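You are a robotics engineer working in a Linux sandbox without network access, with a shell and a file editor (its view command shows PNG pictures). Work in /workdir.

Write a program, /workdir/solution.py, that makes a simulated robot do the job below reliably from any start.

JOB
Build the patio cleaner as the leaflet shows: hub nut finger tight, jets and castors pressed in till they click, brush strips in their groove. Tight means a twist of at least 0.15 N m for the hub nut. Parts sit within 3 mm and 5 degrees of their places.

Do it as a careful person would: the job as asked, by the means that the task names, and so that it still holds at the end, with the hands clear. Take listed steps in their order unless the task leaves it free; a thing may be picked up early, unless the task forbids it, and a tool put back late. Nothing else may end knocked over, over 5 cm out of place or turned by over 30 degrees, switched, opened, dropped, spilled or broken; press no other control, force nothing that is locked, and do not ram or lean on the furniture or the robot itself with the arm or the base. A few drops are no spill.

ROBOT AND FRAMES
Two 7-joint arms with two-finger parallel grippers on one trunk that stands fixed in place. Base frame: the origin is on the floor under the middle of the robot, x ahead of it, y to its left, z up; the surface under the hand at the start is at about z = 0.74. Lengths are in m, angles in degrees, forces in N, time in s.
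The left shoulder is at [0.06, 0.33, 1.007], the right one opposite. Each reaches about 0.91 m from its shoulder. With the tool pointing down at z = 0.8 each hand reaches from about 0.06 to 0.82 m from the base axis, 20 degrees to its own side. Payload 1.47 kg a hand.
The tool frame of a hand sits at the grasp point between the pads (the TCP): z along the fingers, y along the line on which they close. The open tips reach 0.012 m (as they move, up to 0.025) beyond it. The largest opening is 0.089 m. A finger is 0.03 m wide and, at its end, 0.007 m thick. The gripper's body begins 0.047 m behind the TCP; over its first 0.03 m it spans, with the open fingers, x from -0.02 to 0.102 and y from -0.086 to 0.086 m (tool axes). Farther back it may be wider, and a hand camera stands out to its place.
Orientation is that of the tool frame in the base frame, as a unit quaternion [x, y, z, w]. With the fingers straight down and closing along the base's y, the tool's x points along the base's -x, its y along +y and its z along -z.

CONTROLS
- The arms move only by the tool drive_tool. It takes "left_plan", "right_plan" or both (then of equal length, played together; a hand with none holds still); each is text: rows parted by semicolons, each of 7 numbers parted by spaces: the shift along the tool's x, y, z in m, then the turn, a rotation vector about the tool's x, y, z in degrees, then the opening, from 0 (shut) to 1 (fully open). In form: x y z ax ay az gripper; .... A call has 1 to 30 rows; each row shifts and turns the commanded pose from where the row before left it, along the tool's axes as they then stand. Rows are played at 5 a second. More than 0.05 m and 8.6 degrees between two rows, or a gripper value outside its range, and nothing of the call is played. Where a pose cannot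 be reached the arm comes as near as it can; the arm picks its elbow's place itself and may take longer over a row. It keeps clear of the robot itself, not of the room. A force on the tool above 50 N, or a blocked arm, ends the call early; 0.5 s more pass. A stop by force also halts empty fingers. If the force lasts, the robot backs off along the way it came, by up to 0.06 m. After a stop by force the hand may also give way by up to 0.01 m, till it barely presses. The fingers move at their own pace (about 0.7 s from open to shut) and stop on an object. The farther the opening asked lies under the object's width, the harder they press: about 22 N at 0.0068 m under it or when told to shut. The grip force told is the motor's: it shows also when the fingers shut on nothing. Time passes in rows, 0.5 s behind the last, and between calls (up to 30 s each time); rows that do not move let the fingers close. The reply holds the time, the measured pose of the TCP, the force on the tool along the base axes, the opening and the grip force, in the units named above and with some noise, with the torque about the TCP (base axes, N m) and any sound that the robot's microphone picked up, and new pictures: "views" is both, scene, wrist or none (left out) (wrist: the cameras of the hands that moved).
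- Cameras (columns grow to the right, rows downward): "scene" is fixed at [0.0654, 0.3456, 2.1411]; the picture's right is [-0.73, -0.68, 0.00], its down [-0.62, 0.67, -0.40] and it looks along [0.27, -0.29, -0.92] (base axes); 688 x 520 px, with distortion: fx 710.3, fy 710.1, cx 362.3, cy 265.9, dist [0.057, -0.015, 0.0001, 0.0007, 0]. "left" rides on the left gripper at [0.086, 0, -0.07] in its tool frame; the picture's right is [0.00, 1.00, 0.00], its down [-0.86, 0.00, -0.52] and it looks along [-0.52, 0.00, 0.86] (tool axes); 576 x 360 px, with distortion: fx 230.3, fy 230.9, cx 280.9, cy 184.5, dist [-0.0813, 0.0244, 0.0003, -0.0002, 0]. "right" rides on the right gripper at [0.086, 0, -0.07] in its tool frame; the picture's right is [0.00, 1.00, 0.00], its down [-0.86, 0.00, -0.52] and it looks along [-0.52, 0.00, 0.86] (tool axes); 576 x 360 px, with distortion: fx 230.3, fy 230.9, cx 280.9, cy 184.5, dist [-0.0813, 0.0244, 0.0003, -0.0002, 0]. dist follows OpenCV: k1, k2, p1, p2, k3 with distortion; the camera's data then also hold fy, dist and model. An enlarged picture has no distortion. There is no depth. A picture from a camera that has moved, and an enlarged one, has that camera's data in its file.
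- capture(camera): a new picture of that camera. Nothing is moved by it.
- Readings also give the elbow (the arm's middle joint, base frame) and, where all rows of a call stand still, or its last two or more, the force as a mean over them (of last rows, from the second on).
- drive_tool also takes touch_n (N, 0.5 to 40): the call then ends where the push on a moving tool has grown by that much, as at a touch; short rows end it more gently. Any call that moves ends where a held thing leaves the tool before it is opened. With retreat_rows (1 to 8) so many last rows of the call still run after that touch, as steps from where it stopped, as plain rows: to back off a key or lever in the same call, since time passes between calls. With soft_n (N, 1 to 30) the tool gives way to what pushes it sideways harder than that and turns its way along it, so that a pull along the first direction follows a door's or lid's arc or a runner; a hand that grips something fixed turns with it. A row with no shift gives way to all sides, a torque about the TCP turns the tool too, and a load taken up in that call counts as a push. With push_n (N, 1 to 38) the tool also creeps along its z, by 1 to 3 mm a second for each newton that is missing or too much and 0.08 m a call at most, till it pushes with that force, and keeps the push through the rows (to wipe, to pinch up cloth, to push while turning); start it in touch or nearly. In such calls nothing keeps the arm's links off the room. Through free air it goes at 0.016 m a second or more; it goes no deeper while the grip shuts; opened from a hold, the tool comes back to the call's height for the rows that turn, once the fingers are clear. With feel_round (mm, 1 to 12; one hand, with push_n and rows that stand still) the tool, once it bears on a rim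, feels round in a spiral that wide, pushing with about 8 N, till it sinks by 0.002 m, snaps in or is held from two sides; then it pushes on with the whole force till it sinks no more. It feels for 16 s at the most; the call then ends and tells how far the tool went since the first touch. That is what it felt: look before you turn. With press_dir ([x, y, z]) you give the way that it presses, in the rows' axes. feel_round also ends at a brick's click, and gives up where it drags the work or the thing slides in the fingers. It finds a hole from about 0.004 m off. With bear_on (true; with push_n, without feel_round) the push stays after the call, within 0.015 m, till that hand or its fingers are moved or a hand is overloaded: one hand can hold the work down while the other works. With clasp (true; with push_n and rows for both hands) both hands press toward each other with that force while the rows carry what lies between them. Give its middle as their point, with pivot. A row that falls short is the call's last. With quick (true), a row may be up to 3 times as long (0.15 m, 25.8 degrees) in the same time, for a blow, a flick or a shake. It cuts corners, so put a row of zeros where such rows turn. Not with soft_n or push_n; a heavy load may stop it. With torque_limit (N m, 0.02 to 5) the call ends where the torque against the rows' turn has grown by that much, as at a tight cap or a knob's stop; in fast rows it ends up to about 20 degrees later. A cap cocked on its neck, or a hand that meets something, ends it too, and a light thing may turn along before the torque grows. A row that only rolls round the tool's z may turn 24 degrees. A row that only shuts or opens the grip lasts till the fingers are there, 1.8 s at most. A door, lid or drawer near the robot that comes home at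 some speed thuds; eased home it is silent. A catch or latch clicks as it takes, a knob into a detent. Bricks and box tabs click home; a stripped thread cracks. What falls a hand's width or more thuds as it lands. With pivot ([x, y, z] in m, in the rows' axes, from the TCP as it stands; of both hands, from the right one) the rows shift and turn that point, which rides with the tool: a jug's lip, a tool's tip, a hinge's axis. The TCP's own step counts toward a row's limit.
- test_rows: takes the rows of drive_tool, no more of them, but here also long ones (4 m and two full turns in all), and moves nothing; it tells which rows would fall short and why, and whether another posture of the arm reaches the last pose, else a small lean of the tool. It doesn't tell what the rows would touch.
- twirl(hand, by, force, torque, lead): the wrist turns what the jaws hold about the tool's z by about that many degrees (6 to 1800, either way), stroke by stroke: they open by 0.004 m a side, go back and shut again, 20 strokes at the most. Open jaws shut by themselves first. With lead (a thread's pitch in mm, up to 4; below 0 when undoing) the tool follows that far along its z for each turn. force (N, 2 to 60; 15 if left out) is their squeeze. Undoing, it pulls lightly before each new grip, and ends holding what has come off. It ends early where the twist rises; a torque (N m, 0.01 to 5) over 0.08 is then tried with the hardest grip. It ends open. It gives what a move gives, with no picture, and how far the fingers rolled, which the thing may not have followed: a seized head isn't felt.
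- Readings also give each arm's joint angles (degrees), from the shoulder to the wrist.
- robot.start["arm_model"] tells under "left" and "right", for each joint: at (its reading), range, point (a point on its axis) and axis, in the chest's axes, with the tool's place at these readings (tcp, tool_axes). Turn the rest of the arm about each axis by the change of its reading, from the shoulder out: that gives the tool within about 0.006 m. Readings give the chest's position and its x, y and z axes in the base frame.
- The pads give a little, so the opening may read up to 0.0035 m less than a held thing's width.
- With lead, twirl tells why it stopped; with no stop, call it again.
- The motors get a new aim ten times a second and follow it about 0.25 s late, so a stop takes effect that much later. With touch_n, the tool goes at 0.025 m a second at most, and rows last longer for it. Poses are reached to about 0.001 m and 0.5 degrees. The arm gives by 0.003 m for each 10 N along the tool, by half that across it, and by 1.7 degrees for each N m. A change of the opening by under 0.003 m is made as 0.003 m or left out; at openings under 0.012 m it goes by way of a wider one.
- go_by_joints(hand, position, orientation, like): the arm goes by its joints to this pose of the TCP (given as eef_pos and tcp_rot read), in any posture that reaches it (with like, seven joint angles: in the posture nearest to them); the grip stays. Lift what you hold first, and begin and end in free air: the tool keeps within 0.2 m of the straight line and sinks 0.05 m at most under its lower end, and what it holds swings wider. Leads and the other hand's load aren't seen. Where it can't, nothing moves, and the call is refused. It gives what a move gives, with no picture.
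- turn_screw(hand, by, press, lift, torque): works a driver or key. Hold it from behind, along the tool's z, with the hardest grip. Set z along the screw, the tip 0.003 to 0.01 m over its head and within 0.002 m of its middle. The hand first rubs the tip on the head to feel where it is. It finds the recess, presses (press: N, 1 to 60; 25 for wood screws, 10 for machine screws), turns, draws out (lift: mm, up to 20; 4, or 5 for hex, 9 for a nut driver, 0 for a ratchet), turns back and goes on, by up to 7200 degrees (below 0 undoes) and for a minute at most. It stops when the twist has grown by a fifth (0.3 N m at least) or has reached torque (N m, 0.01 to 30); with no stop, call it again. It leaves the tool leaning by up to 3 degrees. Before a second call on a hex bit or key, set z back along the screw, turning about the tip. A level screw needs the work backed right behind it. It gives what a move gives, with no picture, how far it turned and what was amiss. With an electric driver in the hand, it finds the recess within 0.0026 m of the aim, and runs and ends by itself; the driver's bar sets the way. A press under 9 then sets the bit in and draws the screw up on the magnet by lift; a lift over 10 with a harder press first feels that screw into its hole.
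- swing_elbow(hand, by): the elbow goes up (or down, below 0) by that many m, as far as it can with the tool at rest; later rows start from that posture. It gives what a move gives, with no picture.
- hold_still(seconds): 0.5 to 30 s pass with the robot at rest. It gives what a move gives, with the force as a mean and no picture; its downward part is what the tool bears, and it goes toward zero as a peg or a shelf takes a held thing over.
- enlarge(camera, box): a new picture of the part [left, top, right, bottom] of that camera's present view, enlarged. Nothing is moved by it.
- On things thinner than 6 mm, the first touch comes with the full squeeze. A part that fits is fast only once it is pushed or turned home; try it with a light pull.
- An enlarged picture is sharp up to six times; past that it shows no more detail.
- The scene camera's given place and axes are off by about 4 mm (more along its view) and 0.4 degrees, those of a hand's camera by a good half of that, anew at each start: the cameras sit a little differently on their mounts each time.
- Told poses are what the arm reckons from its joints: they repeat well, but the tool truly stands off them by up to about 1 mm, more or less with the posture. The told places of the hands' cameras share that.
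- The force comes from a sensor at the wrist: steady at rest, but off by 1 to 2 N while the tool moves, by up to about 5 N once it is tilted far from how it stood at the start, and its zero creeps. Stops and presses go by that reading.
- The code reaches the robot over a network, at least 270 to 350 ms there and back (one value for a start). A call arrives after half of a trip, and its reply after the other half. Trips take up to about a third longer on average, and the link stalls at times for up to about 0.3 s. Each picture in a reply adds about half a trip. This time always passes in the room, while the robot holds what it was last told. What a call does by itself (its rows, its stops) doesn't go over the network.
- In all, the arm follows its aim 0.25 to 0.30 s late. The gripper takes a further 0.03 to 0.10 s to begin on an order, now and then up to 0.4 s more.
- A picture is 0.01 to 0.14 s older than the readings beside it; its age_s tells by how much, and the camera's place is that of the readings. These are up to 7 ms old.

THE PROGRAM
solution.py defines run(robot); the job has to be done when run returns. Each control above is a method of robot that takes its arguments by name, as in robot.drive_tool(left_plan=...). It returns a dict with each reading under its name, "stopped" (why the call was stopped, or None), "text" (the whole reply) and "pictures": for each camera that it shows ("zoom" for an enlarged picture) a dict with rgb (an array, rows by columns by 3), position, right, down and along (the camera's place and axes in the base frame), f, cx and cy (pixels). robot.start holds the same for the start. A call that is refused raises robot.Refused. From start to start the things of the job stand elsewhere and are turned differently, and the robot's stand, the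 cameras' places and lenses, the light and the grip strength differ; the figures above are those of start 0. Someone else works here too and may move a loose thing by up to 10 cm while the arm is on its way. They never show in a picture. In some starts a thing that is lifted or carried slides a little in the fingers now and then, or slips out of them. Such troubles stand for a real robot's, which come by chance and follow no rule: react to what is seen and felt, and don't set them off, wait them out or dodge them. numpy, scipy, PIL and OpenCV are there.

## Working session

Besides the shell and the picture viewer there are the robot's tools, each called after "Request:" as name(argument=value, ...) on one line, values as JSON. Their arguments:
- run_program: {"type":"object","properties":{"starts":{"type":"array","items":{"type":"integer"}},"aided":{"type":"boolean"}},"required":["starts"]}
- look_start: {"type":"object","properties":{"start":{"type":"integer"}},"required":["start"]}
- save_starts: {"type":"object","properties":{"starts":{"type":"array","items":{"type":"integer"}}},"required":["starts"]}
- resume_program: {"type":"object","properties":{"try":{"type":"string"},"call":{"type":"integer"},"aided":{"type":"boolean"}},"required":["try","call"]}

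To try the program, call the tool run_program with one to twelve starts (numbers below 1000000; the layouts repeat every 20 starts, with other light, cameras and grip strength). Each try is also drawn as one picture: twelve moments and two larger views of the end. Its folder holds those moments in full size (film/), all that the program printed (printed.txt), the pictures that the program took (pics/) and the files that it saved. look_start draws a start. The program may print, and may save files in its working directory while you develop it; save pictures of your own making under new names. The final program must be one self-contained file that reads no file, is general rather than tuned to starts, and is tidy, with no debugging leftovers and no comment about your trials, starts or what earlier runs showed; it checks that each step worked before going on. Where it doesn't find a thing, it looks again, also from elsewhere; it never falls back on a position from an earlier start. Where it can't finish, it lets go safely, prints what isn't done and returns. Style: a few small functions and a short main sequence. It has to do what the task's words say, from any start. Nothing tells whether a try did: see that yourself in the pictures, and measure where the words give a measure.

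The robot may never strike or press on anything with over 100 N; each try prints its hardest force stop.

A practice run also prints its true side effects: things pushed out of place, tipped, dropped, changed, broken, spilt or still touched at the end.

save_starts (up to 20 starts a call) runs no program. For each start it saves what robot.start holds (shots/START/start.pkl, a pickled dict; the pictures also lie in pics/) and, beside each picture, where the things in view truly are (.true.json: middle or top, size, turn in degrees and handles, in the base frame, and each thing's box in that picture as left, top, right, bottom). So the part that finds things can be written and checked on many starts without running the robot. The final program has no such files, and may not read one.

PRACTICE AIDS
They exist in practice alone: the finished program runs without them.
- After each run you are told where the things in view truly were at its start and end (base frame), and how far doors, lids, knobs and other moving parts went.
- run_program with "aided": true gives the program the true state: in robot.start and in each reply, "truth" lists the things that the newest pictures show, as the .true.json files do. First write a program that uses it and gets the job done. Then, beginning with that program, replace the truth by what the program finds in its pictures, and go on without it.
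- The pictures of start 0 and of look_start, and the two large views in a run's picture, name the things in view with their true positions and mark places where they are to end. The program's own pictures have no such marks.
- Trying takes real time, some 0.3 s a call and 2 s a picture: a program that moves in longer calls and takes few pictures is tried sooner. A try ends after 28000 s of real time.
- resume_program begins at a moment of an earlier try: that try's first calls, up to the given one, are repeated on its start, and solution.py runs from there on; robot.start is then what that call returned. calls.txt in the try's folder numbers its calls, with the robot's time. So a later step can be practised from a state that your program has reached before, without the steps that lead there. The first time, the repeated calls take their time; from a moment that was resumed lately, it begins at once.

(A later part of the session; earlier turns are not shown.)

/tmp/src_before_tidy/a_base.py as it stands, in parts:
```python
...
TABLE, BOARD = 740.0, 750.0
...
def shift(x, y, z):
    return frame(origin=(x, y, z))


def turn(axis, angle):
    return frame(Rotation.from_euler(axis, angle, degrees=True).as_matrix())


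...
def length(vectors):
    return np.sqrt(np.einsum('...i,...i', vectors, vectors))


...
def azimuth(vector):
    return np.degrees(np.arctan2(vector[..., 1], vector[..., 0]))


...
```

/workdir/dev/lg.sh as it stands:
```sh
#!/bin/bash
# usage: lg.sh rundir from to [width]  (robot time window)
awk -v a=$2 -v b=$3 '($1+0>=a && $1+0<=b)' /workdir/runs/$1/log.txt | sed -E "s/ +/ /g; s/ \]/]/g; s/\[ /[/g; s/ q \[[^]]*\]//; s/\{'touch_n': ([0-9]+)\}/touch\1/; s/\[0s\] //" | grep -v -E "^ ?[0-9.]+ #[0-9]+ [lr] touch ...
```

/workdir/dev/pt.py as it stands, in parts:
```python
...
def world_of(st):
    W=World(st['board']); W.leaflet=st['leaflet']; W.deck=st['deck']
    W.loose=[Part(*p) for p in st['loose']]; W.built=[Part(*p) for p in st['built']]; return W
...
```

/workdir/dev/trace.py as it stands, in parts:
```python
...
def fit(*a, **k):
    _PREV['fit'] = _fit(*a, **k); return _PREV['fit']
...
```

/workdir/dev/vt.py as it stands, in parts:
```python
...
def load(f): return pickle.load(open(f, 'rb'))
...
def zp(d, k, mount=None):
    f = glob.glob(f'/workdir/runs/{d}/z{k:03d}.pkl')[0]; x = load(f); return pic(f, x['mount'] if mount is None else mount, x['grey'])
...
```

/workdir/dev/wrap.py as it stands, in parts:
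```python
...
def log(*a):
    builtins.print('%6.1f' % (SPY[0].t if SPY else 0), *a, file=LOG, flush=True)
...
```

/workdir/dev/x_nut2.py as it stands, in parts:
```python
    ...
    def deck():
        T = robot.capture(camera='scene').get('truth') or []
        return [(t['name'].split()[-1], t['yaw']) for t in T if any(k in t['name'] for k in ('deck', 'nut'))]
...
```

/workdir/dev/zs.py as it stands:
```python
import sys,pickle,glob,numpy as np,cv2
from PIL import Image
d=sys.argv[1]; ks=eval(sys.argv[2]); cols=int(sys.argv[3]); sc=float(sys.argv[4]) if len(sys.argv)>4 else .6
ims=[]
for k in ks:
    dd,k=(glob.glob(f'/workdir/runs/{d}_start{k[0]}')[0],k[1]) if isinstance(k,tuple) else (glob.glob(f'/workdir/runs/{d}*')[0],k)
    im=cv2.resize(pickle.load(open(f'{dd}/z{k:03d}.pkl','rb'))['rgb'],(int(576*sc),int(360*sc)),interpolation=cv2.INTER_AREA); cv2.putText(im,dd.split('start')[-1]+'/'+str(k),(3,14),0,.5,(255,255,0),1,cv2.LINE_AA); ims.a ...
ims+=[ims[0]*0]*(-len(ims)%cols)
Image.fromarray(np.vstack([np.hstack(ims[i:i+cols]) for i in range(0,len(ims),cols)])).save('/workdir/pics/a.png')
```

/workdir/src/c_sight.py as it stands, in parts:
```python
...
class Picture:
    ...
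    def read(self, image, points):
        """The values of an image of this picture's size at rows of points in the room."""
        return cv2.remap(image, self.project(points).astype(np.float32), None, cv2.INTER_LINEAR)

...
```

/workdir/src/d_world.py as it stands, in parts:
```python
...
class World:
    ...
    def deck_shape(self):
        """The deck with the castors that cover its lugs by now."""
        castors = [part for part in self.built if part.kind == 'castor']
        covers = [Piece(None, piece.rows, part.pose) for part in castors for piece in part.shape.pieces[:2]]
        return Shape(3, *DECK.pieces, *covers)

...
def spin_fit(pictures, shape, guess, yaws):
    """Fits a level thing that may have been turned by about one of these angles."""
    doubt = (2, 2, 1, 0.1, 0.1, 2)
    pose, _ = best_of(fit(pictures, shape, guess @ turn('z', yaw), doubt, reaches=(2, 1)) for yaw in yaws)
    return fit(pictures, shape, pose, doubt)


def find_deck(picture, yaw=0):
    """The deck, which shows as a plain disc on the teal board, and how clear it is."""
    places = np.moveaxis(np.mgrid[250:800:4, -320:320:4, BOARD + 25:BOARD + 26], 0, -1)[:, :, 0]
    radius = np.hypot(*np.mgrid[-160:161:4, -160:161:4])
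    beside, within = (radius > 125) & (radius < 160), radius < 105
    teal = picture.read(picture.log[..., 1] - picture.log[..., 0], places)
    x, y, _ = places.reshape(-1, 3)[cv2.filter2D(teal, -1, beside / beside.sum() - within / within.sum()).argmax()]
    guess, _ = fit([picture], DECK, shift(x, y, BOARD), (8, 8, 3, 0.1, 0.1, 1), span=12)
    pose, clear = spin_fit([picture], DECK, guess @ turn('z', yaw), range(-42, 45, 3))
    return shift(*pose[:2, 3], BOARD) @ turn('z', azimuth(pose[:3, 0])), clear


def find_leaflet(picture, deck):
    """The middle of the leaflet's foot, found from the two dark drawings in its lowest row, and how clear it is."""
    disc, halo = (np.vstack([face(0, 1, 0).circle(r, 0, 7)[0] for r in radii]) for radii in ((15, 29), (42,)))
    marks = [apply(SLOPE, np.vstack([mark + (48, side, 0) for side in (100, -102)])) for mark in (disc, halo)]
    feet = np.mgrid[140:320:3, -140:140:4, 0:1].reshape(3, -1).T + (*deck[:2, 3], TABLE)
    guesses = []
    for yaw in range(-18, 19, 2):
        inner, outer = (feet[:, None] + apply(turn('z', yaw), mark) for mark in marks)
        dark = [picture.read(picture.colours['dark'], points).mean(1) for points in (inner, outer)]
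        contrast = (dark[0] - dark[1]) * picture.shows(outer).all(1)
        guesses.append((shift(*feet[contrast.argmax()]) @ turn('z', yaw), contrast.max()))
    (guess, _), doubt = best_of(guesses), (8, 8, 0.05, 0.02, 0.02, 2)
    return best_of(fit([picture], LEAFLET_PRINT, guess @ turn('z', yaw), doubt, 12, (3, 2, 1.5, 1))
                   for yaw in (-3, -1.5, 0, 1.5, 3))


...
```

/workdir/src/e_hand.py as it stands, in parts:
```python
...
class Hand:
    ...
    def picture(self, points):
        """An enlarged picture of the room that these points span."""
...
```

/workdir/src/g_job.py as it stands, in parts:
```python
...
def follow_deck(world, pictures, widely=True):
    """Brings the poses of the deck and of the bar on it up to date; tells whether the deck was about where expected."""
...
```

View /workdir/pics/a.png

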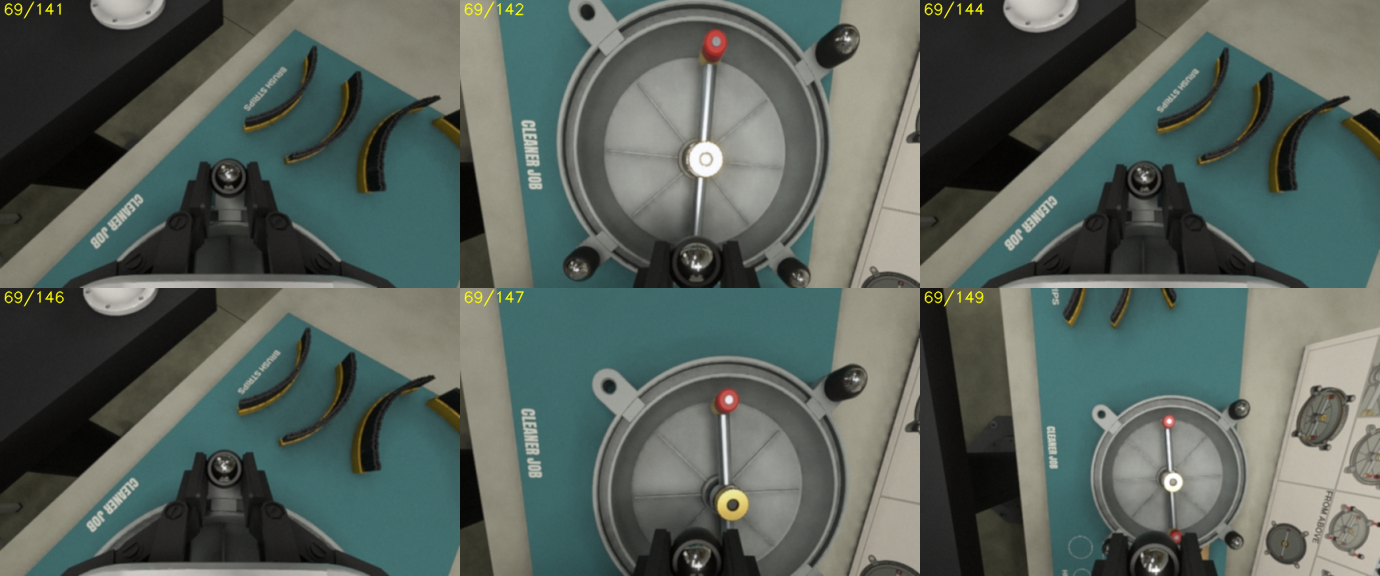

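```bash
cd /workdir && cat > /tmp/li.py <<'E'
import glob,re
rows=[]
for f in sorted(glob.glob('runs/0[23]*_start*/log.txt')):
    L=open(f).read().split('\n'); kind=None
    for i,l in enumerate(L):
        m=re.search(r'measure_held z\d+ #\d+ (?:\[\d+s\] )?(\w+)',l)
        if m: kind=m.group(1)
        if ' lower_in ' in l:
            prev=[x for x in L[max(0,i-3):i] if re.match(r'\s*[\d.]+ #',x)]
            off=l.split('off')[1]
            z=float(off.strip(' []').split()[-1])
            if z>0.7 or any('feel' in x for x in prev):
                nxt=[x.split()[1]+':'+(x.split('#')[1].split(None,1)[1][:12]) for x in L[i+1:i+12] if re.search(r' (press_home|lower_in) ',x)]
                rows.append((kind,z,f.split('/')[1],l.split()[0],'True' in l,'feel' if any('feel' in x for x in prev) else 'push' if any('push_n' in x for x in prev) else '',nxt[:1]))
for r in sorted(rows): print(*r)
E
python3 /tmp/li.py | awk '$1=="castor"||$1=="jet"' | head -70; python3 /tmp/li.py | awk '$1!="castor"&&$1!="jet"' | head -30
```

```text
castor 1.4 035_start69 1424.7 True  ['press_home:[0s] True']
castor 4.1 035_start69 1554.7 False  []
castor 5.6 034_start49 1602.9 False  []
strip 0.8 025_start26 1544.3 True  []
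strip 0.8 025_start76 2056.7 True  []
strip 1.0 025_start35 1527.5 True  []
strip 1.4 025_start37 1820.2 True  []
strip 1.7 025_start37 1806.0 False  ['lower_in:[0s] True of']
strip 1.8 025_start76 1993.4 False  []
strip 2.5 025_start37 1772.6 False  ['lower_in:[0s] False o']
strip 2.8 025_start76 1959.2 False  ['lower_in:[0s] False o']
strip 3.1 025_start37 1711.1 False  []
strip 4.1 025_start76 1924.9 False  ['lower_in:[0s] False o']
strip 4.3 025_start37 1677.0 False  ['lower_in:[0s] False o']
strip 6.4 025_start76 1660.3 False  []
strip 8.1 025_start76 1630.5 False  ['lower_in:[0s] False o']
strip 12.1 025_start37 1643.0 False  ['lower_in:[0s] False o']
strip 13.3 025_start76 1604.5 False  ['lower_in:[0s] False o']
```

```bash
cd /workdir && cat dev/pl.py | head -40; cat src/c_sight.py
```

```text
exec(open('/workdir/dev/vt.py').read())
for f in sorted(glob.glob('/workdir/src/[e-g]_*.py')): exec(compile(open(f).read(), f, 'exec'))
class R: start=load('/workdir/shots/15/start.pkl')
L,H=Hand(R,'left'),Hand(R,'right')
def FK(h,q):
    s=-h.sign
    return shift(*h.shoulder)@turn('z',s*q[0])@turn('y',q[1])@turn('z',s*q[2])@shift(52.5,0,293)@turn('y',q[3])@shift(-77.5,0,342.5)@turn('z',s*q[4])@turn('y',q[5])@shift(-76,0,246.8)@turn('z',s*q[6]+180)

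# ---------------------------------------------------------------- fitting shapes to pictures

MOUNT = frame(origin=(85.7, 0, -69.9)) @ turn('y', -31.15) @ turn('z', 90)
TRIALS = np.random.default_rng(0).normal(size=(100, 6)).repeat(2, 0) * np.tile([[1], [-1]], (100, 1))


def ramp(values, low, high):
    return np.clip((values - low) / (high - low), 0, 1)


class Picture:
    """An enlarged picture of a hand's camera, with the poses of that camera and of the tool."""

    def __init__(self, data, mount=MOUNT, grey=None):
        axes = Rotation.from_matrix(np.array([data['right'], data['down'], data['along']]).T).as_matrix()
        self.tool = frame(axes, 1000 * np.array(data['position'])) @ inverse(MOUNT)
        self.camera = self.tool @ mount
        self.eye = self.camera[:3, 3]
        self.focal, self.centre = data['f'], np.array([data['cx'], data['cy']])
        sharp, soft = (cv2.GaussianBlur(data['rgb'].astype(np.float32), (0, 0), blur) + 12 for blur in (1, 5))
        self.slope = [cv2.Sobel(sharp, -1, dx, 1 - dx) / 8 / soft for dx in (1, 0)]
        self.log = np.log(sharp)
        red, light, blue = np.moveaxis(self.log - (np.log(140) if grey is None else grey), -1, 0).astype(np.float32)
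        red, blue = red - light, blue - light
        plain = ramp(red, -0.22, -0.1) * ramp(red, 0.4, 0.25) * ramp(blue, -0.35, -0.2) * ramp(blue, 0.2, 0.1)
        self.density = self.focal / (self.eye[2] - BOARD)
        lighter = light - cv2.blur(light, (int(50 * self.density),) * 2)
        glare = ramp(sharp[..., :2].min(-1), 250, 262)
        self.colours = {'red': ramp(red, 0.3, 0.55), 'dark': -light,
                        'blue': ramp(blue, 0.12, 0.25) * ramp(red, -0.4, -0.28),
                        'brass': np.maximum(ramp(blue, -0.25, -0.42), 0.7 * glare),
                        'black': plain * ramp(light, -0.45, -0.8),
                        'grey': plain * ramp(np.minimum(lighter, light + 0.6), -0.05, -0.2),
                        'white': plain * ramp(lighter, 0.08, 0.25)}
        self.colours['shiny'] = np.maximum(self.colours['brass'], 0.8 * ramp(light, 0.2, 0.35))

    def from_tool(self):
        """The same picture with the tool's frame in place of the base's."""
        other = copy.copy(self)
        other.camera = inverse(self.tool) @ self.camera
        other.eye = other.camera[:3, 3]
        return other

    def project(self, points, camera=None):
        local = apply(inverse(self.camera if camera is None else camera), points)
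        return self.focal / local[..., 2:] * local[..., :2] + self.centre

    def onto(self, pixels, height):
        """Where the rays through these pixels reach a height."""
        rays = (np.asarray(pixels) - self.centre) / self.focal @ self.camera[:3, :2].T + self.camera[:3, 2]
        return self.eye + rays * (height - self.eye[2]) / rays[..., 2:]

    def shows(self, points):
        pixels = self.project(points)
        return np.all((pixels > 2) & (pixels < np.array(self.log.shape[1::-1]) - 3), -1)

    def read(self, image, points):
        """The values of an image of this picture's size at rows of points in the room."""
        return cv2.remap(image, self.project(points).astype(np.float32), None, cv2.INTER_LINEAR)

    def blot(self, points, names):
        """Clears these colours where the points of a known thing cover the picture."""
        pixels = self.project(points[self.shows(points)]).round().astype(int)
        covered = np.zeros(self.log.shape[:2], np.uint8)
        covered[pixels[:, 1], pixels[:, 0]] = 1
        covered = cv2.dilate(covered, np.ones((int(4 * self.density) | 1,) * 2))
        for name in names:
            self.colours[name][covered > 0] = 0

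    def contrast(self, pixels, normals):
        """How clear an edge (0 to 1) runs across each normal at its row of pixels."""
        across, down = (cv2.remap(slope, pixels.astype(np.float32), None, cv2.INTER_LINEAR) for slope in self.slope)
        nx, ny = normals[:, 0, None, None], normals[:, 1, None, None]
        strength = np.maximum(length(across * nx + down * ny) - 0.7 * length(across * ny - down * nx), 0)
        return strength / (strength + 0.04)


def probe_edges(picture, shape, pose, offsets):
    """For each edge point: how a change of pose shifts it sideways, and the contrast at sideways offsets."""
    points, directions = shape.edges(apply(inverse(pose), picture.eye))
    points, directions = apply(pose, points), directions @ pose[:3, :3].T
    inside = picture.shows(points)
    if not inside.any():
        return np.zeros((1, 6)), np.zeros((1, len(offsets)))
    points, directions, pixels = points[inside], directions[inside], picture.project(points[inside])
    across = unit(np.cross(directions, points - picture.eye))
    normals = unit(picture.project(points + 0.1 * directions) - pixels)[:, ::-1] * [1, -1]
    strides = normals * ((picture.project(points + across) - pixels) * normals).sum(1, keepdims=True)
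    return (np.c_[across, np.radians(np.cross(points - pose[:3, 3], across))],
            picture.contrast(pixels[:, None] + strides[:, None] * offsets[:, None], normals))


def probe_all(pictures, shape, pose, offsets):
    return map(np.vstack, zip(*[probe_edges(picture, shape, pose, offsets) for picture in pictures]))


def snap(pictures, shape, pose, span):
    """The pose, shifted by up to the span each way to where most edges agree."""
    slopes, clear = probe_all(pictures, shape, pose, np.linspace(-2, 2, 97) * span)
    steps = np.mgrid[-24:25:4, -24:25:4, -24:25:4].reshape(3, -1).T
    columns = np.rint(48 + steps @ slopes[:, :3].T).astype(int)
    agreement = ndimage.maximum_filter1d(clear, 3, 1)[np.arange(len(clear)), columns].mean(1)
    return shift(*steps[np.argmax(agreement - 0.001 * length(steps))] * span / 24) @ pose


def fit(pictures, shape, guess, doubt, span=0, reaches=(1.5, 1.5, 0.8, 0.5, 0.4)):
    """Moves a pose till the shape's edges lie on the pictures' edges; gives it and how clear those are.

    The doubt about the guess is (mm, degrees), or six such figures for the base's axes.
    """
    pose = snap(pictures, shape, guess, span) if span else guess
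    stiffness = 1 / np.repeat(doubt, 6 // len(doubt)) ** 2
    for reach in reaches:
        offsets = np.linspace(-2, 2, 33) * reach
        slopes, clear = probe_all(pictures, shape, pose, offsets)
        clear *= (clear == ndimage.maximum_filter1d(clear, 3, 1)) * np.exp(-0.5 * (offsets / reach) ** 2)
        gaps, clear, noise, step = offsets[clear.argmax(1)], clear.max(1), 0.1 + 0.3 * reach, np.zeros(6)
        for tolerance in (4 * noise, 2 * noise, noise, noise):
            agreement = clear / (1 + ((gaps - slopes @ step) / tolerance) ** 2)
            weights = agreement * 60 * len(pictures) / len(gaps) / noise ** 2
            step = np.linalg.solve(slopes.T * weights @ slopes + np.diag(stiffness),
                                   slopes.T @ (weights * gaps) - stiffness * difference(guess, pose))
        pose = stepped(pose, step)
    return pose, shape.gain * clear.mean()


def colour_match(picture, shape, pose, steps, stride=1):
    """For each step from a pose: how much painted face shows its colour, and how much is in view."""
    eye = apply(inverse(pose), picture.eye - steps[:, :3].mean(0))
    match, area, turns = np.zeros(len(steps)), np.full(len(steps), 1e-9), np.radians(steps[:, 3:])
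    for colour, points, normals in shape.paints:
        seen = np.flatnonzero(((eye - points) * normals).sum(1) > 0)[::stride]
        seen = seen[shape.seen(points[seen], eye)]
        if len(seen):
            arms, normals, toward = (v[seen] @ pose[:3, :3].T for v in (points, normals, unit(eye - points)))
            weights = np.maximum((normals * toward).sum(1) + turns @ np.cross(normals, toward).T, 0)
            swings = (turns @ np.cross(np.eye(3)[:, None], arms).reshape(3, -1)).reshape(len(steps), -1, 3)
            moved = pose[:3, 3] + steps[:, None, :3] + arms + swings
            match += (weights * picture.read(picture.colours[colour], moved)).sum(1)
            area += weights.sum(1)
    return match, area


def settle(pictures, shape, guess, doubt):
    """Moves a pose by trial till the shape's paint covers most of its colours in the pictures."""
    pose, doubt = guess, np.repeat(doubt, 6 // len(doubt))
    for size in (1, 0.8, 0.6, 0.4, 0.3, 0.2):
        steps = TRIALS * doubt * size
        match, area = np.sum([colour_match(picture, shape, pose, steps) for picture in pictures], 0)
        gain = (match - 0.45 * area) / area.mean() - 0.01 * (((difference(guess, pose) + steps) / doubt) ** 2).sum(1)
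        pose = stepped(pose, steps[np.argsort(gain)[-12:]].mean(0))
    return pose


def judge(pictures, shape, guess, doubt, **options):
    """Like fit, but rated by edges, by colours and by how much of the shape is in the pictures."""
    pose, clear = fit(pictures, shape, guess, doubt, **options)
    match, area = np.sum([colour_match(p, shape, pose, np.zeros((1, 6))) for p in pictures], 0)
    shown = np.mean([picture.shows(apply(pose, shape.cloud[::9])) for picture in pictures])
    return pose, clear * ramp(match[0] / area[0], -0.2, 0.75) * np.sqrt(shown)


def best_of(results):
    return max(results, key=lambda result: result[1], default=(None, 0))
```

```bash
cd /workdir && export OMP_NUM_THREADS=1; dev/lg.sh 034_start49 1570 1640 190 | head -20; cat dev/vt.py | head -30; cat > /tmp/fd.py <<'E'
exec(open('/workdir/dev/pt.py').read().split("if __name__")[0])
for k in (147,148,149,159,160,161,186,187,188):
    p=zp('035_start69',k)
    places = np.moveaxis(np.mgrid[250:800:4, -320:320:4, BOARD + 25:BOARD + 26], 0, -1)[:, :, 0]
    radius = np.hypot(*np.mgrid[-160:161:4, -160:161:4])
    beside, within = (radius > 125) & (radius < 160), radius < 105
    teal = p.read(p.log[..., 1] - p.log[..., 0], places)
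    x, y, _ = places.reshape(-1, 3)[cv2.filter2D(teal, -1, beside / beside.sum() - within / within.sum()).argmax()]
    pose,clear=find_deck(p,-4.3)
    print(k,x,y,pose[:3,3].round(),azimuth(pose[:3,0]).round(),clear.round(2))
E
python3 /tmp/fd.py
```

```text
1570.2 follow_deck z162 #612 [3s] True deck [492 101 779] err [-0.5 0. -0.5] tilt 0/0 yaw 0.2/-90.0
1577.8 measure_held z163 #614 castor [397 196 827] err [0.2 0.3 1.1] tilt 0/1 yaw -135.0/-58.0 q0.78 slide [-0.1 0.1 -0. -0.1 -0.1 -0.2]
1577.8 follow_deck z164 #615 True deck [493 102 778] err [-0.2 1.1 -0.9] tilt 0/0 yaw 0.5/-90.0
1577.8 line_up z164 #615 [8s] r [408 184 813] lean 50 cam+50 roll 78
1583.0 #617 r touch6 [409. 184.4 819.6] w25.5 F [3.4 2. -0.5] ['touched']
1585.9 #618 r {'push_n': 8} [409.1 184.4 819.4] w25.5 F [1.8 -1.3 6.5] []
1602.9 #619 r {'push_n': 8, 'feel_round': 3} [408.9 186.2 818.9] w25.5 F [-0.3 -1.8 6.5] ['the right tool went since the first touch: [-0.0004, 0.0017, -0.0005]']
1602.9 lower_in z164 #619 False off [1. 2. 5.6]
1611.7 measure_held z165 #626 castor [397 197 817] err [-0. -0.5 0.3] tilt 2/3 yaw -135.8/-59.0 q0.77 slide [-4.4 -0.3 3.4 0.4 1.1 0.8]
1611.7 follow_deck z166 #627 True deck [488 106 779] err [0. 0.8 -0.2] tilt 0/0 yaw -0.6/-92.0
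1615.1 measure_held z167 #629 castor [393 203 828] err [0.1 -0.6 0.5] tilt 1/2 yaw -135.5/-58.0 q0.79 slide [-0.1 0.1 -0.2 -0.1 -0.5 -0.1]
1615.1 follow_deck z168 #630 False deck [488 106 779] err [0. 0.8 -0.2] tilt 0/0 yaw -0.6/-92.0
1620.7 follow_deck z169 #632 [3s] True deck [488 105 779] err [-0.3 -0.2 -0.4] tilt 0/0 yaw -1.4/-92.0
1628.0 measure_held z170 #634 castor [395 204 827] err [0.1 -0.4 0.5] tilt 0/2 yaw -136.5/-59.0 q0.80 slide [-0.1 0. 0. -0. -0. -0.]
1628.0 follow_deck z171 #635 False deck [488 105 779] err [-0.3 -0.2 -0.4] tilt 0/0 yaw -1.4/-92.0
1633.5 follow_deck z172 #637 [3s] True deck [488 105 779] err [-0. -0.2 -0.4] tilt 0/0 yaw -1.4/-92.0
"""dev helpers for offline vision tests"""
import pickle, glob, sys, time, os
import numpy as np, cv2
from PIL import Image
np.set_printoptions(precision=2, suppress=True, linewidth=200)
for f in sorted(glob.glob('/workdir/src/[a-d]_*.py')): exec(compile(open(f).read(), f, 'exec'))
def load(f): return pickle.load(open(f, 'rb'))
def pic(f, mount=MOUNT, grey=None):
    d = load(f); p = Picture(d, mount, grey); p.rgb = d['rgb']; p.truth = d.get('truth') or []; p.name = f; return p
def overlay(p, items, k=2, crop=None, text=None, gain=1.3):
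    im = cv2.resize(np.clip(p.rgb * gain, 0, 255).astype(np.uint8), None, fx=k, fy=k, interpolation=cv2.INTER_CUBIC); allp = []
    for shape, pose in items:
        P, _ = shape.edges(apply(inverse(pose), p.camera[:3, 3])); uv = (p.project(apply(pose, P)) + .5) * k - .5; allp.append(uv)
        for u, v in uv:
            if abs(u) < 1e4 and abs(v) < 1e4: cv2.circle(im, (int(u * 16), int(v * 16)), 12, (255, 0, 255), -1, cv2.LINE_AA, 4)
    if crop:
        uv = np.vstack(allp); c = ((uv.min(0) + uv.max(0)) / 2); 
        im = cv2.getRectSubPix(im, crop, (float(round(c[0])), float(round(c[1]))))
    if text: cv2.putText(im, text, (3, 14), 0, 0.45, (255, 255, 0), 1, cv2.LINE_AA)
    return im
def sheet(ims, cols, out='/workdir/pics/a.png'):
    h = max(i.shape[0] for i in ims); w = max(i.shape[1] for i in ims)
    M = np.zeros((h * ((len(ims) + cols - 1) // cols), w * cols, 3), np.uint8)
    for k, i in enumerate(ims): M[k // cols * h:k // cols * h + i.shape[0], k % cols * w:k % cols * w + i.shape[1]] = i
    Image.fromarray(M).save(out)
def tr(p, name, near=None):
    c = [t for t in p.truth if name in t['name']]
    if not c: return None
    if near is None: return min(c, key=lambda t: length(p.project(np.array(t['centre']) * 1000) - [288, 179]))
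    return min(c, key=lambda t: length(np.array(t['centre']) * 1000 - near))
147 250.0 100.0 [242. 108. 750.] -40.0 0.13
148 502.0 68.0 [516.  55. 750.] 2.0 0.23
149 250.0 140.0 [235. 134. 750.] -46.0 0.09
159 250.0 100.0 [244. 100. 750.] -4.0 0.11
160 502.0 64.0 [515.  53. 750.] 1.0 0.26
161 502.0 60.0 [515.  53. 750.] 2.0 0.25
186 502.0 68.0 [517.  54. 750.] 2.0 0.24
187 502.0 60.0 [515.  54. 750.] 2.0 0.23
188 502.0 60.0 [516.  54. 750.] 5.0 0.39
```

```bash
cd /workdir && export OMP_NUM_THREADS=1; cat dev/trace.py | head -120; ls runs/035_start69 | sed 's/[0-9]\+/N/' | sort | uniq -c; grep -n "def zp" -A8 dev/*.py | head -20
```

```text
_PREV = {}
def trace(name, show):
    f = globals()[name]
    def g(*a, **k):
        t0 = time.process_time(); _PREV[name + '_in'] = copy.copy(getattr(a[0], 'held', None)); r = f(*a, **k)
        try: msg = show(r, *a, **k)
        except Exception as e: msg = 'SHOWERR %r' % e
        if msg is not None: log('%s z%d #%d [%.0fs]' % (name, SPY[0].k, SPY[0].n, time.process_time() - t0), msg)
        return r
    globals()[name] = g
def state(world): return dict(deck=world.deck, board=world.board, leaflet=world.leaflet, loose=[(p.kind, p.pose, p.quality) for p in world.loose], built=[(p.kind, p.pose, p.quality) for p in world.built])
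def _toolstr(h, T): return '%s %s lean %.0f cam%+.0f roll %.0f' % (h.side[0], T[:3, 3].round().astype(int), angle_between(T[:3, 2], -UP), np.degrees(np.arcsin(T[2, 0])), wrap(heading(T) - azimuth(T[:3, 3] - h.shoulder)))
def _insp(r, h, w, p):
    keep('insp%03d' % (SPY[0].k - 1), kind=p.kind, pose=p.pose, found=r and r.pose, **state(w))
    return 'NONE for %s %s q%.2f' % (p.kind, p.place.round(), p.quality) if r is None else '%s q%.2f' % (versus(r.kind, r.pose), r.quality)
def _fp(r, pics, w, kinds):
    if len(pics) == 1: keep('tile%03d' % pics[0].k, **state(w))
def _mh(r, h):
    g = _PREV['measure_held_in']
    keep('held%03d' % SPY[0].k, kind=g.kind, guess=g.pose, pose=h.held.pose, width=h.width)
    return '%s q%.2f slide %s' % (versus(g.kind, h.aim @ h.held.pose), _PREV['fit'][1], difference(g.pose, h.held.pose))
def _cw(r, hs, w, p, *a):
    if r is None: return 'NONE'
    return 'c%.1f %s w%.0f+%.0f in hand %s%s' % (r.cost, _toolstr(r.hand, r.start), r.width, r.opening - r.width, apply(inverse(r.start) @ p.pose, GRIPPED[p.kind][0] * UP), '' if r.to_seat else ' RELAY ' + _toolstr(r.hand, r.end))
_fit = fit
def fit(*a, **k):
    _PREV['fit'] = _fit(*a, **k); return _PREV['fit']
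trace('find_workplace', lambda r, h: r and '%s %s %.0f' % (r.deck[:2, 3], r.leaflet[:2, 3], azimuth(r.leaflet[:3, 0])))
trace('calibrate', lambda r, *a: '%s %s' % (difference(MOUNT, r[0]), versus('deck', r[2])))
trace('find_parts', _fp)
trace('scan', lambda r, h, w, *a: ' '.join('%s(%d,%d)%.2f' % (p.kind[:3], *p.place[:2], p.quality) for p in w.loose))
trace('inspect', _insp)
trace('choose_way', _cw)
trace('pick', lambda r, h, w, p, g: '%s w%.1f fit q%.2f d %s' % ('ok' if h.held else 'FAILED', h.width, _PREV['fit'][1], difference(p.pose, _PREV['fit'][0])))
trace('measure_held', _mh)
trace('follow_deck', lambda r, w, pics, *a, **k: (keep('deck%03d' % pics[-1].k, ks=[p.k for p in pics], **state(w)), '%s %s' % (r, versus('deck', w.deck, pics[-1].truth)))[1])
trace('line_up', lambda r, h, *a: 'LOST' if r is None else _toolstr(h, r))
trace('lower_in', lambda r, h, end, *a: '%s off %s' % (r, h.aim[:3, 3] - end[:3, 3]))
trace('lower_strip', lambda r, h, end, *a: '%s off %s' % (r, h.aim[:3, 3] - end[:3, 3]))
trace('tap_in', lambda r, h, end, *a: '%s off %s' % (r, h.aim[:3, 3] - end[:3, 3]))
trace('lay_down', lambda r, h, w, p: 'LOST' if r is None else '%s %s tilt %.0f %s' % (r.kind, r.place, angle_between(r.pose[:3, 2], UP), _toolstr(h, h.aim)))
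trace('hand_over', lambda r, h, w: '%s -> %s %s' % (h.side, r.side, r.held and versus('strip', r.aim @ r.held.pose)))
trace('shove', lambda r, h, w, p: '%s from %s by %s q%.1f' % (p.kind, p.place, r.place - p.place, r.quality))
_let_go = let_go
def let_go(hand, back=0):
    if not back or hand.held.kind not in ('strip', 'bearing'): return _let_go(hand, back)
    aside = hand.held.middle[0] * (hand.width > 20)
    part, hand.held = Part(hand.held.kind, hand.aim @ hand.held.pose), None
    def snap_(tag):
        aim = hand.aim; hand.picture(room_of(part.cloud, 15)); hand.aim = aim
        log('  release', tag, 'z%d' % SPY[0].k, _toolstr(hand, hand.pose), 'w%.1f' % hand.width, versus(part.kind, part.pose))
    snap_('before'); hand.grip(hand.width + 8); snap_('opened')
    clear = hand.aim @ (shift(-45 * np.sign(aside), 0, 0) if abs(aside) > 30 else shift(0, 0, -back))
    hand.move(clear, raised(clear, 15), stride=6); snap_('back')
    hand.move(raised(hand.aim, 40))
    return part
trace('swing_bar', lambda r, h, w, a: 'SWUNG %.0f %s' % (a, versus('bar', w.bar_poses()[0])))
trace('has_tipped', lambda r, *a: 'TIPPED' if r else None)
trace('press_home', lambda r, *a: r)
trace('screw_down', lambda r, *a: r)
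trace('look_at_seat', lambda r, h, w, p: '%s q%.2f off %s %s' % (versus(r.kind, r.pose), r.quality, r.place - w.seat_of(r)[:3, 3], ['bar %.1f' % azimuth(p.pose[:3, 0]) for p in w.built if p.kind == 'bar' and r.kind == 'jet']))
trace('travel', lambda r, h, w, g: None if r else 'SHORT %s miss %s q %s' % (_toolstr(h, g), difference(g, h.pose), np.round(h.angles).astype(int)))
def _inst(r, hs, w, k):
    _PREV['hands'], _PREV['world'] = hs, w
    keep('state%04d' % SPY[0].n, cal=[(h.mount, h.grey) for h in hs], **state(w)); return '======== %s %s' % (k, r)
trace('install', _inst)
_run = run
def run(robot):
    try: _run(Spy(robot))
    except Exception:
        import traceback; log(traceback.format_exc())
    finally:
        T = robot.capture(camera='scene').get('truth') or []
        log('END', SPY[0].n, [(t['name'].split()[-1], t['centre'], t['yaw'], t['tilt']) for t in T if 'deck' in t['name'] or 'bar' in t['name']])
      1 calls.txt
     55 deckN.pkl
      1 film
      1 film.png
     28 heldN.pkl
     26 inspN.pkl
      1 log.txt
      1 pics
      1 printed.txt
      1 solution.py
     14 stateN.pkl
     30 tileN.pkl
    247 zN.pkl
dev/vt.py:32:def zp(d, k, mount=None):
dev/vt.py-33-    f = glob.glob(f'/workdir/runs/{d}/z{k:03d}.pkl')[0]; x = load(f); return pic(f, x['mount'] if mount is None else mount, x['grey'])
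dev/vt.py-34-def vs(kind, pose, p):
dev/vt.py-35-    c = apply(pose, MID[kind]); t = tr(p, kind, c)
dev/vt.py-36-    if t is None: return 'none'
dev/vt.py-37-    return 'err %s tilt %.1f/%d yaw %.1f/%.0f' % ((c - np.array(t['centre']) * 1000).round(1), angle_between(pose[:3, 2], UP), t['tilt'], azimuth(pose[:3, 0]), t['yaw'])
```

```bash
cd /workdir && export OMP_NUM_THREADS=1; cp -r src src_035 && python3 - <<'E'
import re
p='/workdir/src/d_world.py'; s=open(p).read()
old=s[s.index('def find_deck('):s.index('def find_leaflet(')]
new='''def find_deck(picture, shape, guess, reach):
    """The deck, which shows as a plain disc on the teal board, within a reach of a guess; and how clear it is."""
    steps = np.moveaxis(np.mgrid[-400:401:4, -400:401:4, 25:26], 0, -1)[:, :, 0]
    radius = np.hypot(*np.mgrid[-160:161:4, -160:161:4])
    beside, within = (radius > 125) & (radius < 160), radius < 105
    teal = picture.read(picture.log[..., 1] - picture.log[..., 0], guess[:3, 3] + steps)
    contrast = cv2.filter2D(teal, -1, beside / beside.sum() - within / within.sum()) * (length(steps) < reach)
    x, y, _ = steps.reshape(-1, 3)[contrast.argmax()]
    guess, _ = fit([picture], shape, shift(x, y, 0) @ guess, (8, 8, 3, 0.1, 0.1, 1), span=12)
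    pose, clear = spin_fit([picture], shape, guess, range(-42, 45, 3))
    return shift(*pose[:2, 3], BOARD) @ turn('z', azimuth(pose[:3, 0])), clear


'''
open(p,'w').write(s.replace(old,new))
E
cat > /tmp/fd.py <<'E'
exec(open('/workdir/dev/pt.py').read().split("if __name__")[0])
for k in (147,148,149,159,160,161,186,187,188):
    p=zp('035_start69',k); W=world_of(load('/workdir/runs/035_start69/deck%03d.pkl'%k))
    pose,clear=find_deck(p,W.deck_shape(),W.deck,130)
    W.deck=pose; r=follow_deck(W,[p]); 
    print(k,pose[:3,3].round(),azimuth(pose[:3,0]).round(),clear.round(2),r,W.deck[:3,3].round(),azimuth(W.deck[:3,0]).round())
E
python3 /tmp/fd.py; cat src/b_shapes.py | sed -n 1,200p
```

```text
147 [518.  55. 750.] 3.0 0.56 True [518.  55. 750.] 3.0
148 [513.  57. 750.] 2.0 0.19 True [518.  55. 750.] 3.0
149 [517.  55. 750.] 2.0 0.28 True [518.  55. 750.] 3.0
159 [518.  55. 750.] 3.0 0.57 True [518.  55. 749.] 3.0
160 [518.  55. 750.] 3.0 0.49 True [518.  55. 750.] 3.0
161 [513.  54. 750.] 4.0 0.21 True [518.  55. 750.] 3.0
186 [519.  56. 750.] 3.0 0.28 True [520.  55. 751.] 3.0
187 [514.  53. 750.] 5.0 0.23 True [520.  55. 751.] 3.0
188 [514.  54. 750.] 4.0 0.34 True [520.  55. 751.] 3.0

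# ---------------------------------------------------------------- shapes of the parts

class Piece:
    """A turned body, given by rows of (height, bore radius, outer radius), over an arc about the y axis."""

    def __init__(self, colour, rows, place=np.eye(4), arc=360):
        self.colour, self.rows, self.place, self.arc = colour, np.array(rows, float), place, np.radians(arc)
        self.outline = self.rows[:, [2, 0]]
        self.section = np.vstack([self.outline, self.rows[::-1, [1, 0]]])
        self.sides = [(a, b) for a, b in zip(self.section, np.roll(self.section, 1, 0))
                      if length(a - b) and a[0] + b[0]]

    def circle(self, radius, height, pitch):
        angles = spread(-self.arc / 2 * radius, self.arc / 2 * radius, pitch) / max(radius, 1e-6)
        out = np.c_[np.sin(angles), np.cos(angles), 0 * angles]
        return radius * out + height * UP, np.cross(UP, out)

    def line(self, a, b, angle, pitch):
        ends = [[r * np.sin(angle), r * np.cos(angle), z] for r, z in (a, b)]
        points = spread(*ends, pitch)
        return points, np.tile(unit(np.subtract(*ends)), (len(points), 1))

    def edges(self, eye, pitch):
        """Points on the creases and on the limbs as seen from the eye, and their directions."""
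        eye = apply(inverse(self.place), eye)
        curves = [self.circle(r, z, pitch) for r, z in np.unique(self.section, axis=0) if r > 0]
        for a, b in zip(self.outline, self.outline[1:]):
            cosine = (a[0] + (b[0] - a[0]) / (b[1] - a[1]) * (eye[2] - a[1])) / (length(eye[:2]) + 1e-9)
            if abs(cosine) < 1 and self.arc > 6:
                curves += [self.line(a, b, np.arctan2(*eye[:2]) + s * np.arccos(cosine), pitch) for s in (1, -1)]
        if self.arc < 6 and len(self.outline) > 1:
            curves += [self.line(a, b, s * self.arc / 2, pitch) for s in (1, -1) for a, b in self.sides]
        points, directions = map(np.vstack, zip(*curves))
        return apply(self.place, points), directions @ self.place[:3, :3].T

    def skin(self, pitch):
        """Points all over the surface, and their normals."""
        points, normals = [], []
        for a, b in self.sides:
            rise, run = unit(a - b)[::-1]
            for radius, height in spread(a, b, pitch):
                circle, directions = self.circle(radius, height, pitch)
                points.append(circle)
                normals.append(rise * np.cross(directions, UP) - run * UP)
        return apply(self.place, np.vstack(points)), np.vstack(normals) @ self.place[:3, :3].T

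    def holds(self, points, margin=0.1):
        x, y, z = np.moveaxis(apply(inverse(self.place), points), -1, 0)
        heights, bores, radii = self.rows.T
        radius = np.hypot(x, y)
        return ((z > heights[0] + margin) & (z < heights[-1] - margin) & (np.abs(np.arctan2(x, y)) <= self.arc / 2)
                & (radius > np.interp(z, heights, bores) + margin) & (radius < np.interp(z, heights, radii) - margin))


class Shape:
    """A rigid thing made of pieces. The gain makes up for edges that are faint by nature."""

    def __init__(self, pitch, *pieces, gain=1):
        self.pitch, self.pieces, self.gain = pitch, pieces, gain
        self.cloud = np.vstack([piece.skin(2.5)[0] for piece in pieces])
        self.paints = [(piece.colour, *piece.skin(2 * pitch)) for piece in pieces if piece.colour]

    def seen(self, points, eye):
        rays = points[:, None] + unit(eye - points)[:, None] * np.geomspace(0.4, 36, 14)[:, None]
        return ~np.any([piece.holds(rays).any(1) for piece in self.pieces], 0)

    def edges(self, eye):
        points, directions = map(np.vstack, zip(*[piece.edges(eye, self.pitch) for piece in self.pieces]))
        seen = self.seen(points, eye)
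        return points[seen], directions[seen]


def face(bore, radius, height, place=np.eye(4), arc=360, colour=None):
    return Piece(colour, [(height, bore, radius)], place, arc)


def ring(bore, radius, height, inner, outer, place=np.eye(4), colour=None):
    """A ring with chamfers of these sizes on its inner and outer edges."""
    ends, depth = (bore + inner, radius - outer), max(inner, outer)
    return Piece(colour, [(0, *ends), (depth, bore, radius), (height - depth, bore, radius), (height, *ends)], place)


def rule(x, y, yaw, size, breadth):
    """A straight line on the leaflet."""
    place = SLOPE @ shift(x, y, 0) @ turn('z', yaw) @ turn('y', 90)
    return Piece(None, [(0, 0, breadth / 2), (size, 0, breadth / 2)], place)


SLOPE = turn('y', -63)
LEAFLET_PRINT = Shape(4, face(0, 34, 0, SLOPE @ shift(47.5, -102, 0)),
                      rule(96, -203, 90, 406, 1.6), rule(7, 0, 0, 89, 1.6),
                      rule(0, -210, 90, 420, 0.2), rule(0, -210, 0, 130, 0.2), rule(0, 210, 0, 130, 0.2))
LUGS = [turn('z', angle) @ shift(136, 0, 0) for angle in (45, -45, 135, -135)]
DECK = Shape(3, face(0, 90.9, 5.5), face(17.2, 19.5, 13.7), face(103.7, 106.6, 41.2), face(115.1, 119.1, 41.2),
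             *[face(0, 12, 41.2, lug @ turn('z', -90), 180) for lug in LUGS],
             *[face(0, 5.1, 40.8, lug) for lug in LUGS])
SOCKETS = [shift(x, 0, 15.6) for x in (83.1, -83.1)]
SHAPES = {
    'bearing': Shape(1.5, ring(6.2, 16, 10.2, 1, 0.8), face(9, 13.5, 10.2, colour='blue')),
    'sleeve': Shape(1.2, ring(6.2, 11.1, 10.2, 0.8, 0.6), face(7, 10.5, 10.2, colour='white')),
    'bar': Shape(1.5, ring(6.2, 14.6, 15.6, 0.8, 0.6),
                 Piece(None, [(-76, 0, 4.8), (76, 0, 4.8)], shift(0, 0, 7.3) @ turn('y', 90)),
                 *[ring(4.6, 8.6, 14, 0.9, 0.5, socket @ shift(0, 0, -14)) for socket in SOCKETS],
                 *[face(5.5, 8.1, 0, socket, colour='shiny') for socket in SOCKETS], gain=1.3),
    'nut': Shape(1.5, ring(5.35, 13.9, 10.5, 0.3, 0.6, shift(0, 0, 2.4), 'brass'),
                 face(5.65, 13.3, 12.9, colour='brass'),
                 Piece(None, [(0, 6.2, 8.5), (0.85, 5.35, 9), (2.4, 5.35, 9)])),
    'jet': Shape(1, Piece('red', [(0, 0, 9), (11.6, 0, 8.45), (13, 0, 6.9)]), face(0, 3.5, 13.2),
                 Piece('brass', [(-10.3, 0, 3.3), (-9.1, 0, 4.5), (0, 0, 4.5)])),
    'castor': Shape(1.5, Piece('black', [(0, 0, 12.6), (17.8, 0, 12.6), (21, 0, 10.5)]),
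                    Piece(None, [(21, 0, 9), (26.5, 0, 3.5)]),
                    Piece(None, [(-15.1, 0, 3.6), (-13.6, 0, 5), (0, 0, 5)])),
    'strip': Shape(2.5, Piece('grey', [(12.5, 108.7, 113.3), (31, 108, 114)], shift(0, -111, 0), 78),
                   Piece('brass', [(0, 107.2, 114.8), (12.5, 107.2, 114.8)], shift(0, -111, 0), 78.8)),
}
```

```bash
cd /workdir && dev/lg.sh 035_start62 680 930 175 | grep -v " scan " | head -50; dev/lg.sh 035_start70 615 660 175 | grep -v " scan "; dev/lg.sh 035_start70 755 800 175 | grep -v " scan "
```

```text
 685.1 follow_deck z69 #248 [4s] True deck [447 -53 778] err [1.2 -0.7 -0.6] tilt 0/0 yaw 1.0/-89.0
 685.1 look_at_seat z69 #248 [5s] jet [450 -136 796] err [0.5 -0.6 -1.5] tilt 0/0 yaw 16.0/-77.0 q0.75 off [-0.1 -0.1 -0.4] ['bar 91.2']
 685.1 install z69 #248 [8s] ======== jet True
 699.3 inspect z71 #252 [1s] jet [564 -310 758] err [1.1 -0.7 -0.6] tilt 93/93 yaw 9.6/-155.0 q0.64
 699.3 choose_way z71 #253 [2s] c27.6 r [567 -325 780] lean 0 cam+0 roll -81 w18+10 in hand [-10. -0. 22.] RELAY r [375 -353 781] lean 0 cam+0 roll 64
 712.5 #259 r touch4 [566.3 -324. 784.1] w27.7 F [-1.6 0.1 1.5] ['touched']
 714.5 pick z72 #260 FAILED w27.7 fit q0.80 d [-0.4 0.1 -0.1 -0.1 -0. 0.6]
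 739.4 inspect z76 #269 [1s] jet [564 -310 759] err [1. -0.7 -0.] tilt 93/93 yaw 10.2/-155.0 q0.66
 739.4 choose_way z76 #270 [2s] c30.9 r [567 -325 781] lean 0 cam-0 roll 99 w18+10 in hand [10. -0. 22.] RELAY r [375 -353 781] lean 0 cam+0 roll -116
 755.6 #276 r touch4 [567.2 -324.6 784.1] w27.7 F [-1.7 0.3 1.4] ['touched']
 757.7 pick z77 #277 FAILED w27.3 fit q0.69 d [0.4 0.3 0. -0.1 -0. 0.4]
 786.5 inspect z81 #290 [1s] jet [564 -310 759] err [1.2 -0.9 -0.2] tilt 93/93 yaw 9.8/-155.0 q0.65
 786.5 choose_way z81 #291 [2s] c33.7 r [564 -310 781] lean 0 cam+0 roll -82 w18+4 in hand [5. 0. 22.] RELAY r [368 -366 781] lean 0 cam-0 roll 67
 799.5 #297 r touch4 [564. -309.7 784.4] w20.7 F [-1.7 0.3 1.2] ['touched']
 801.5 pick z82 #298 FAILED w20.7 fit q0.77 d [-0.4 0.3 -0.1 -0.2 -0. 0.5]
 824.5 inspect z86 #307 [1s] jet [564 -310 759] err [1.1 -1. -0.3] tilt 93/93 yaw 10.1/-155.0 q0.67
 824.5 choose_way z86 #308 [2s] c37.1 r [564 -310 780] lean 0 cam+0 roll 98 w18+4 in hand [-5. -0. 22.] RELAY r [368 -366 781] lean 0 cam+0 roll -113
 840.3 #314 r touch4 [564.7 -309.1 784.4] w21.1 F [-1.5 0.1 1.1] ['touched']
 842.3 pick z87 #315 FAILED w21.1 fit q0.73 d [0.5 0.2 0.1 -0.1 -0. 0.4]
 867.3 inspect z91 #324 [1s] jet [564 -310 759] err [1.2 -0.6 -0.1] tilt 93/93 yaw 8.5/-155.0 q0.56
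 867.3 choose_way z91 #325 [2s] c39.5 r [569 -310 778] lean 3 cam+0 roll 6 w24+10 in hand [-5. 5.6 19.4] RELAY r [364 -363 779] lean 3 cam-0 roll 156
 883.5 pick z92 #333 ok w23.8 fit q0.69 d [0.1 -0.2 0.2 -0.2 -0. 1.5]
 894.0 #335 r touch3 [363.7 -362.8 778.1] w23.8 F [-1.5 0. 1.] ['touched']
 899.0 lay_down z92 #338 [1s] jet [366.9 -367.4 759.] tilt 93 r [364 -362 858] lean 3 cam-0 roll 156
 910.3 inspect z94 #343 [1s] jet [369 -367 758] err [1. -0.9 -0.6] tilt 93/93 yaw 149.5/-16.0 q0.60
 918.9 choose_way z94 #346 [3s] c16.0 l [379 -350 778] lean 60 cam+60 roll -56 w18+10 in hand [-10. 0. 22.]
 924.4 follow_deck z95 #348 [2s] True deck [446 -53 779] err [0.5 -0.8 0.2] tilt 0/0 yaw 1.0/-89.0
 619.0 choose_way z58 #200 [2s] c16.0 l [429 -300 778] lean 60 cam+60 roll -61 w18+10 in hand [-10. 0. 22.]
 624.5 follow_deck z59 #202 [2s] True deck [495 0 779] err [1.1 0.3 0.1] tilt 0/0 yaw -0.9/-91.0
 636.3 pick z60 #206 FAILED w31.6 fit q0.14 d [0.3 -0.1 -0. 0. -0. 0.9]
 762.4 inspect z74 #264 [1s] jet [455 -273 759] err [-0. -1.1 -0.2] tilt 93/93 yaw 113.1/117.0 q0.70
 762.4 choose_way z74 #265 [1s] c43.8 r [460 -282 778] lean 3 cam+0 roll -74 w24+4 in hand [-10. -5.5 19.4] RELAY r [391 -321 779] lean 3 cam+0 roll -32
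 774.6 #271 r touch4 [460.9 -281.2 781.5] w27.1 F [-0.2 -0.3 0.9] ['touched']
 776.7 pick z75 #272 FAILED w27.1 fit q0.68 d [-0.2 -0.1 0.3 -0.2 0.4 0.8]
 797.5 inspect z79 #281 [1s] castor [445 -246 762] err [-1. -0.9 -1.5] tilt 90/90 yaw 67.3/67.0 q0.63
 797.5 choose_way z79 #282 [1s] c29.0 r [446 -240 785] lean 18 cam-10 roll -37 w26+10 in hand [10. 0. 21.9] RELAY r [376 -316 786] lean 18 cam-10 roll 56
```

```bash
cd /workdir && dev/lg.sh 035_start60 1010 1230 175 | grep -v " scan " | head -50
```

```text
1020.5 inspect z102 #386 [2s] castor [692 -421 752] err [-0.4 -1.2 -0.7] tilt 90/90 yaw 148.0/-32.0 q0.60
1020.5 choose_way z102 #386 [1s] NONE
1043.0 shove z102 #392 [1s] castor from [688.4 -426.3 752.3] by [55.6 14.9 0.] q1.0
1053.4 inspect z104 #397 [2s] castor [741 -419 753] err [-1.1 -0.7 -0.4] tilt 90/90 yaw 126.6/-53.0 q0.59
1053.4 choose_way z104 #398 [1s] c48.5 r [731 -406 770] lean 30 cam+30 roll -47 w42+4 in hand [5. -5.3 22.7] RELAY r [464 -380 780] lean 30 cam+30 roll 67
1069.6 pick z105 #406 ok w42.2 fit q0.62 d [0.1 0.6 0.2 -0.1 0.1 0.2]
1073.0 #407 r {} [622.4 -393.7 860.1] w0.0 F [-1. 1.1 -0.1] ['stopped in row 11 (right hand): the held thing left the tool; the commanded pose is now the measured one']
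1073.0 travel z105 #407 SHORT r [464 -380 810] lean 30 cam+30 roll 67 miss [158.3 -13.3 49.9 -16. 22.9 -66.9]
1073.0 lay_down z105 #407 [1s] LOST
1095.7 inspect z109 #416 [2s] castor [642 -408 763] err [-0.4 -1.5 -0.1] tilt 90/89 yaw 144.9/-35.0 q0.59
1095.7 choose_way z109 #417 [2s] c41.0 r [640 -407 786] lean 30 cam-30 roll 152 w42+10 in hand [10. 5.3 20.7] RELAY r [471 -368 786] lean 30 cam-30 roll -115
1117.3 pick z110 #426 ok w42.2 fit q0.54 d [0.1 0.3 0.3 0.4 -0.3 -0.2]
1119.4 #427 r {} [636.5 -405.5 860.5] w0.0 F [-0.2 0.9 0.] ['stopped in row 3 (right hand): the held thing left the tool; the commanded pose is now the measured one']
1119.4 travel z110 #427 SHORT r [471 -368 816] lean 30 cam-30 roll -115 miss [165.4 -37.2 44.5 3.5 2.1 -99.4]
1119.4 lay_down z110 #427 [1s] LOST
1148.0 inspect z114 #436 [2s] castor [691 -424 753] err [-0.1 -0.7 -0.3] tilt 90/90 yaw -110.8/69.0 q0.58
1148.0 choose_way z114 #436 [1s] NONE
1169.6 shove z114 #442 [1s] castor from [696.5 -425.9 752.7] by [30.6 0. 0.] q1.0
1182.9 inspect z116 #447 [2s] castor [719 -425 753] err [-0.1 -0.8 -0.1] tilt 90/90 yaw -112.0/68.0 q0.62
1182.9 choose_way z116 #448 [1s] c47.3 r [725 -410 769] lean 20 cam+20 roll -105 w42+10 in hand [10. 5.3 20.7] RELAY r [480 -353 779] lean 20 cam+20 roll -117
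1205.0 pick z117 #457 ok w42.5 fit q0.64 d [0.4 0.7 -0. -0.1 -0.1 -0.]
1213.2 #459 r touch3 [480.2 -352.1 779.4] w42.5 F [-0.2 0.8 0.4] ['touched']
1218.0 lay_down z117 #462 [1s] castor [476.9 -369.2 762.6] tilt 90 r [484 -345 858] lean 20 cam+20 roll -118
```

```bash
cd /workdir && python3 dev/zs.py 035 "[(62,70),(62,71),(62,72),(62,82),(70,73),(70,74),(70,75),(68,68),(68,70)]" 3 0.8
```

```text
(no output)
```

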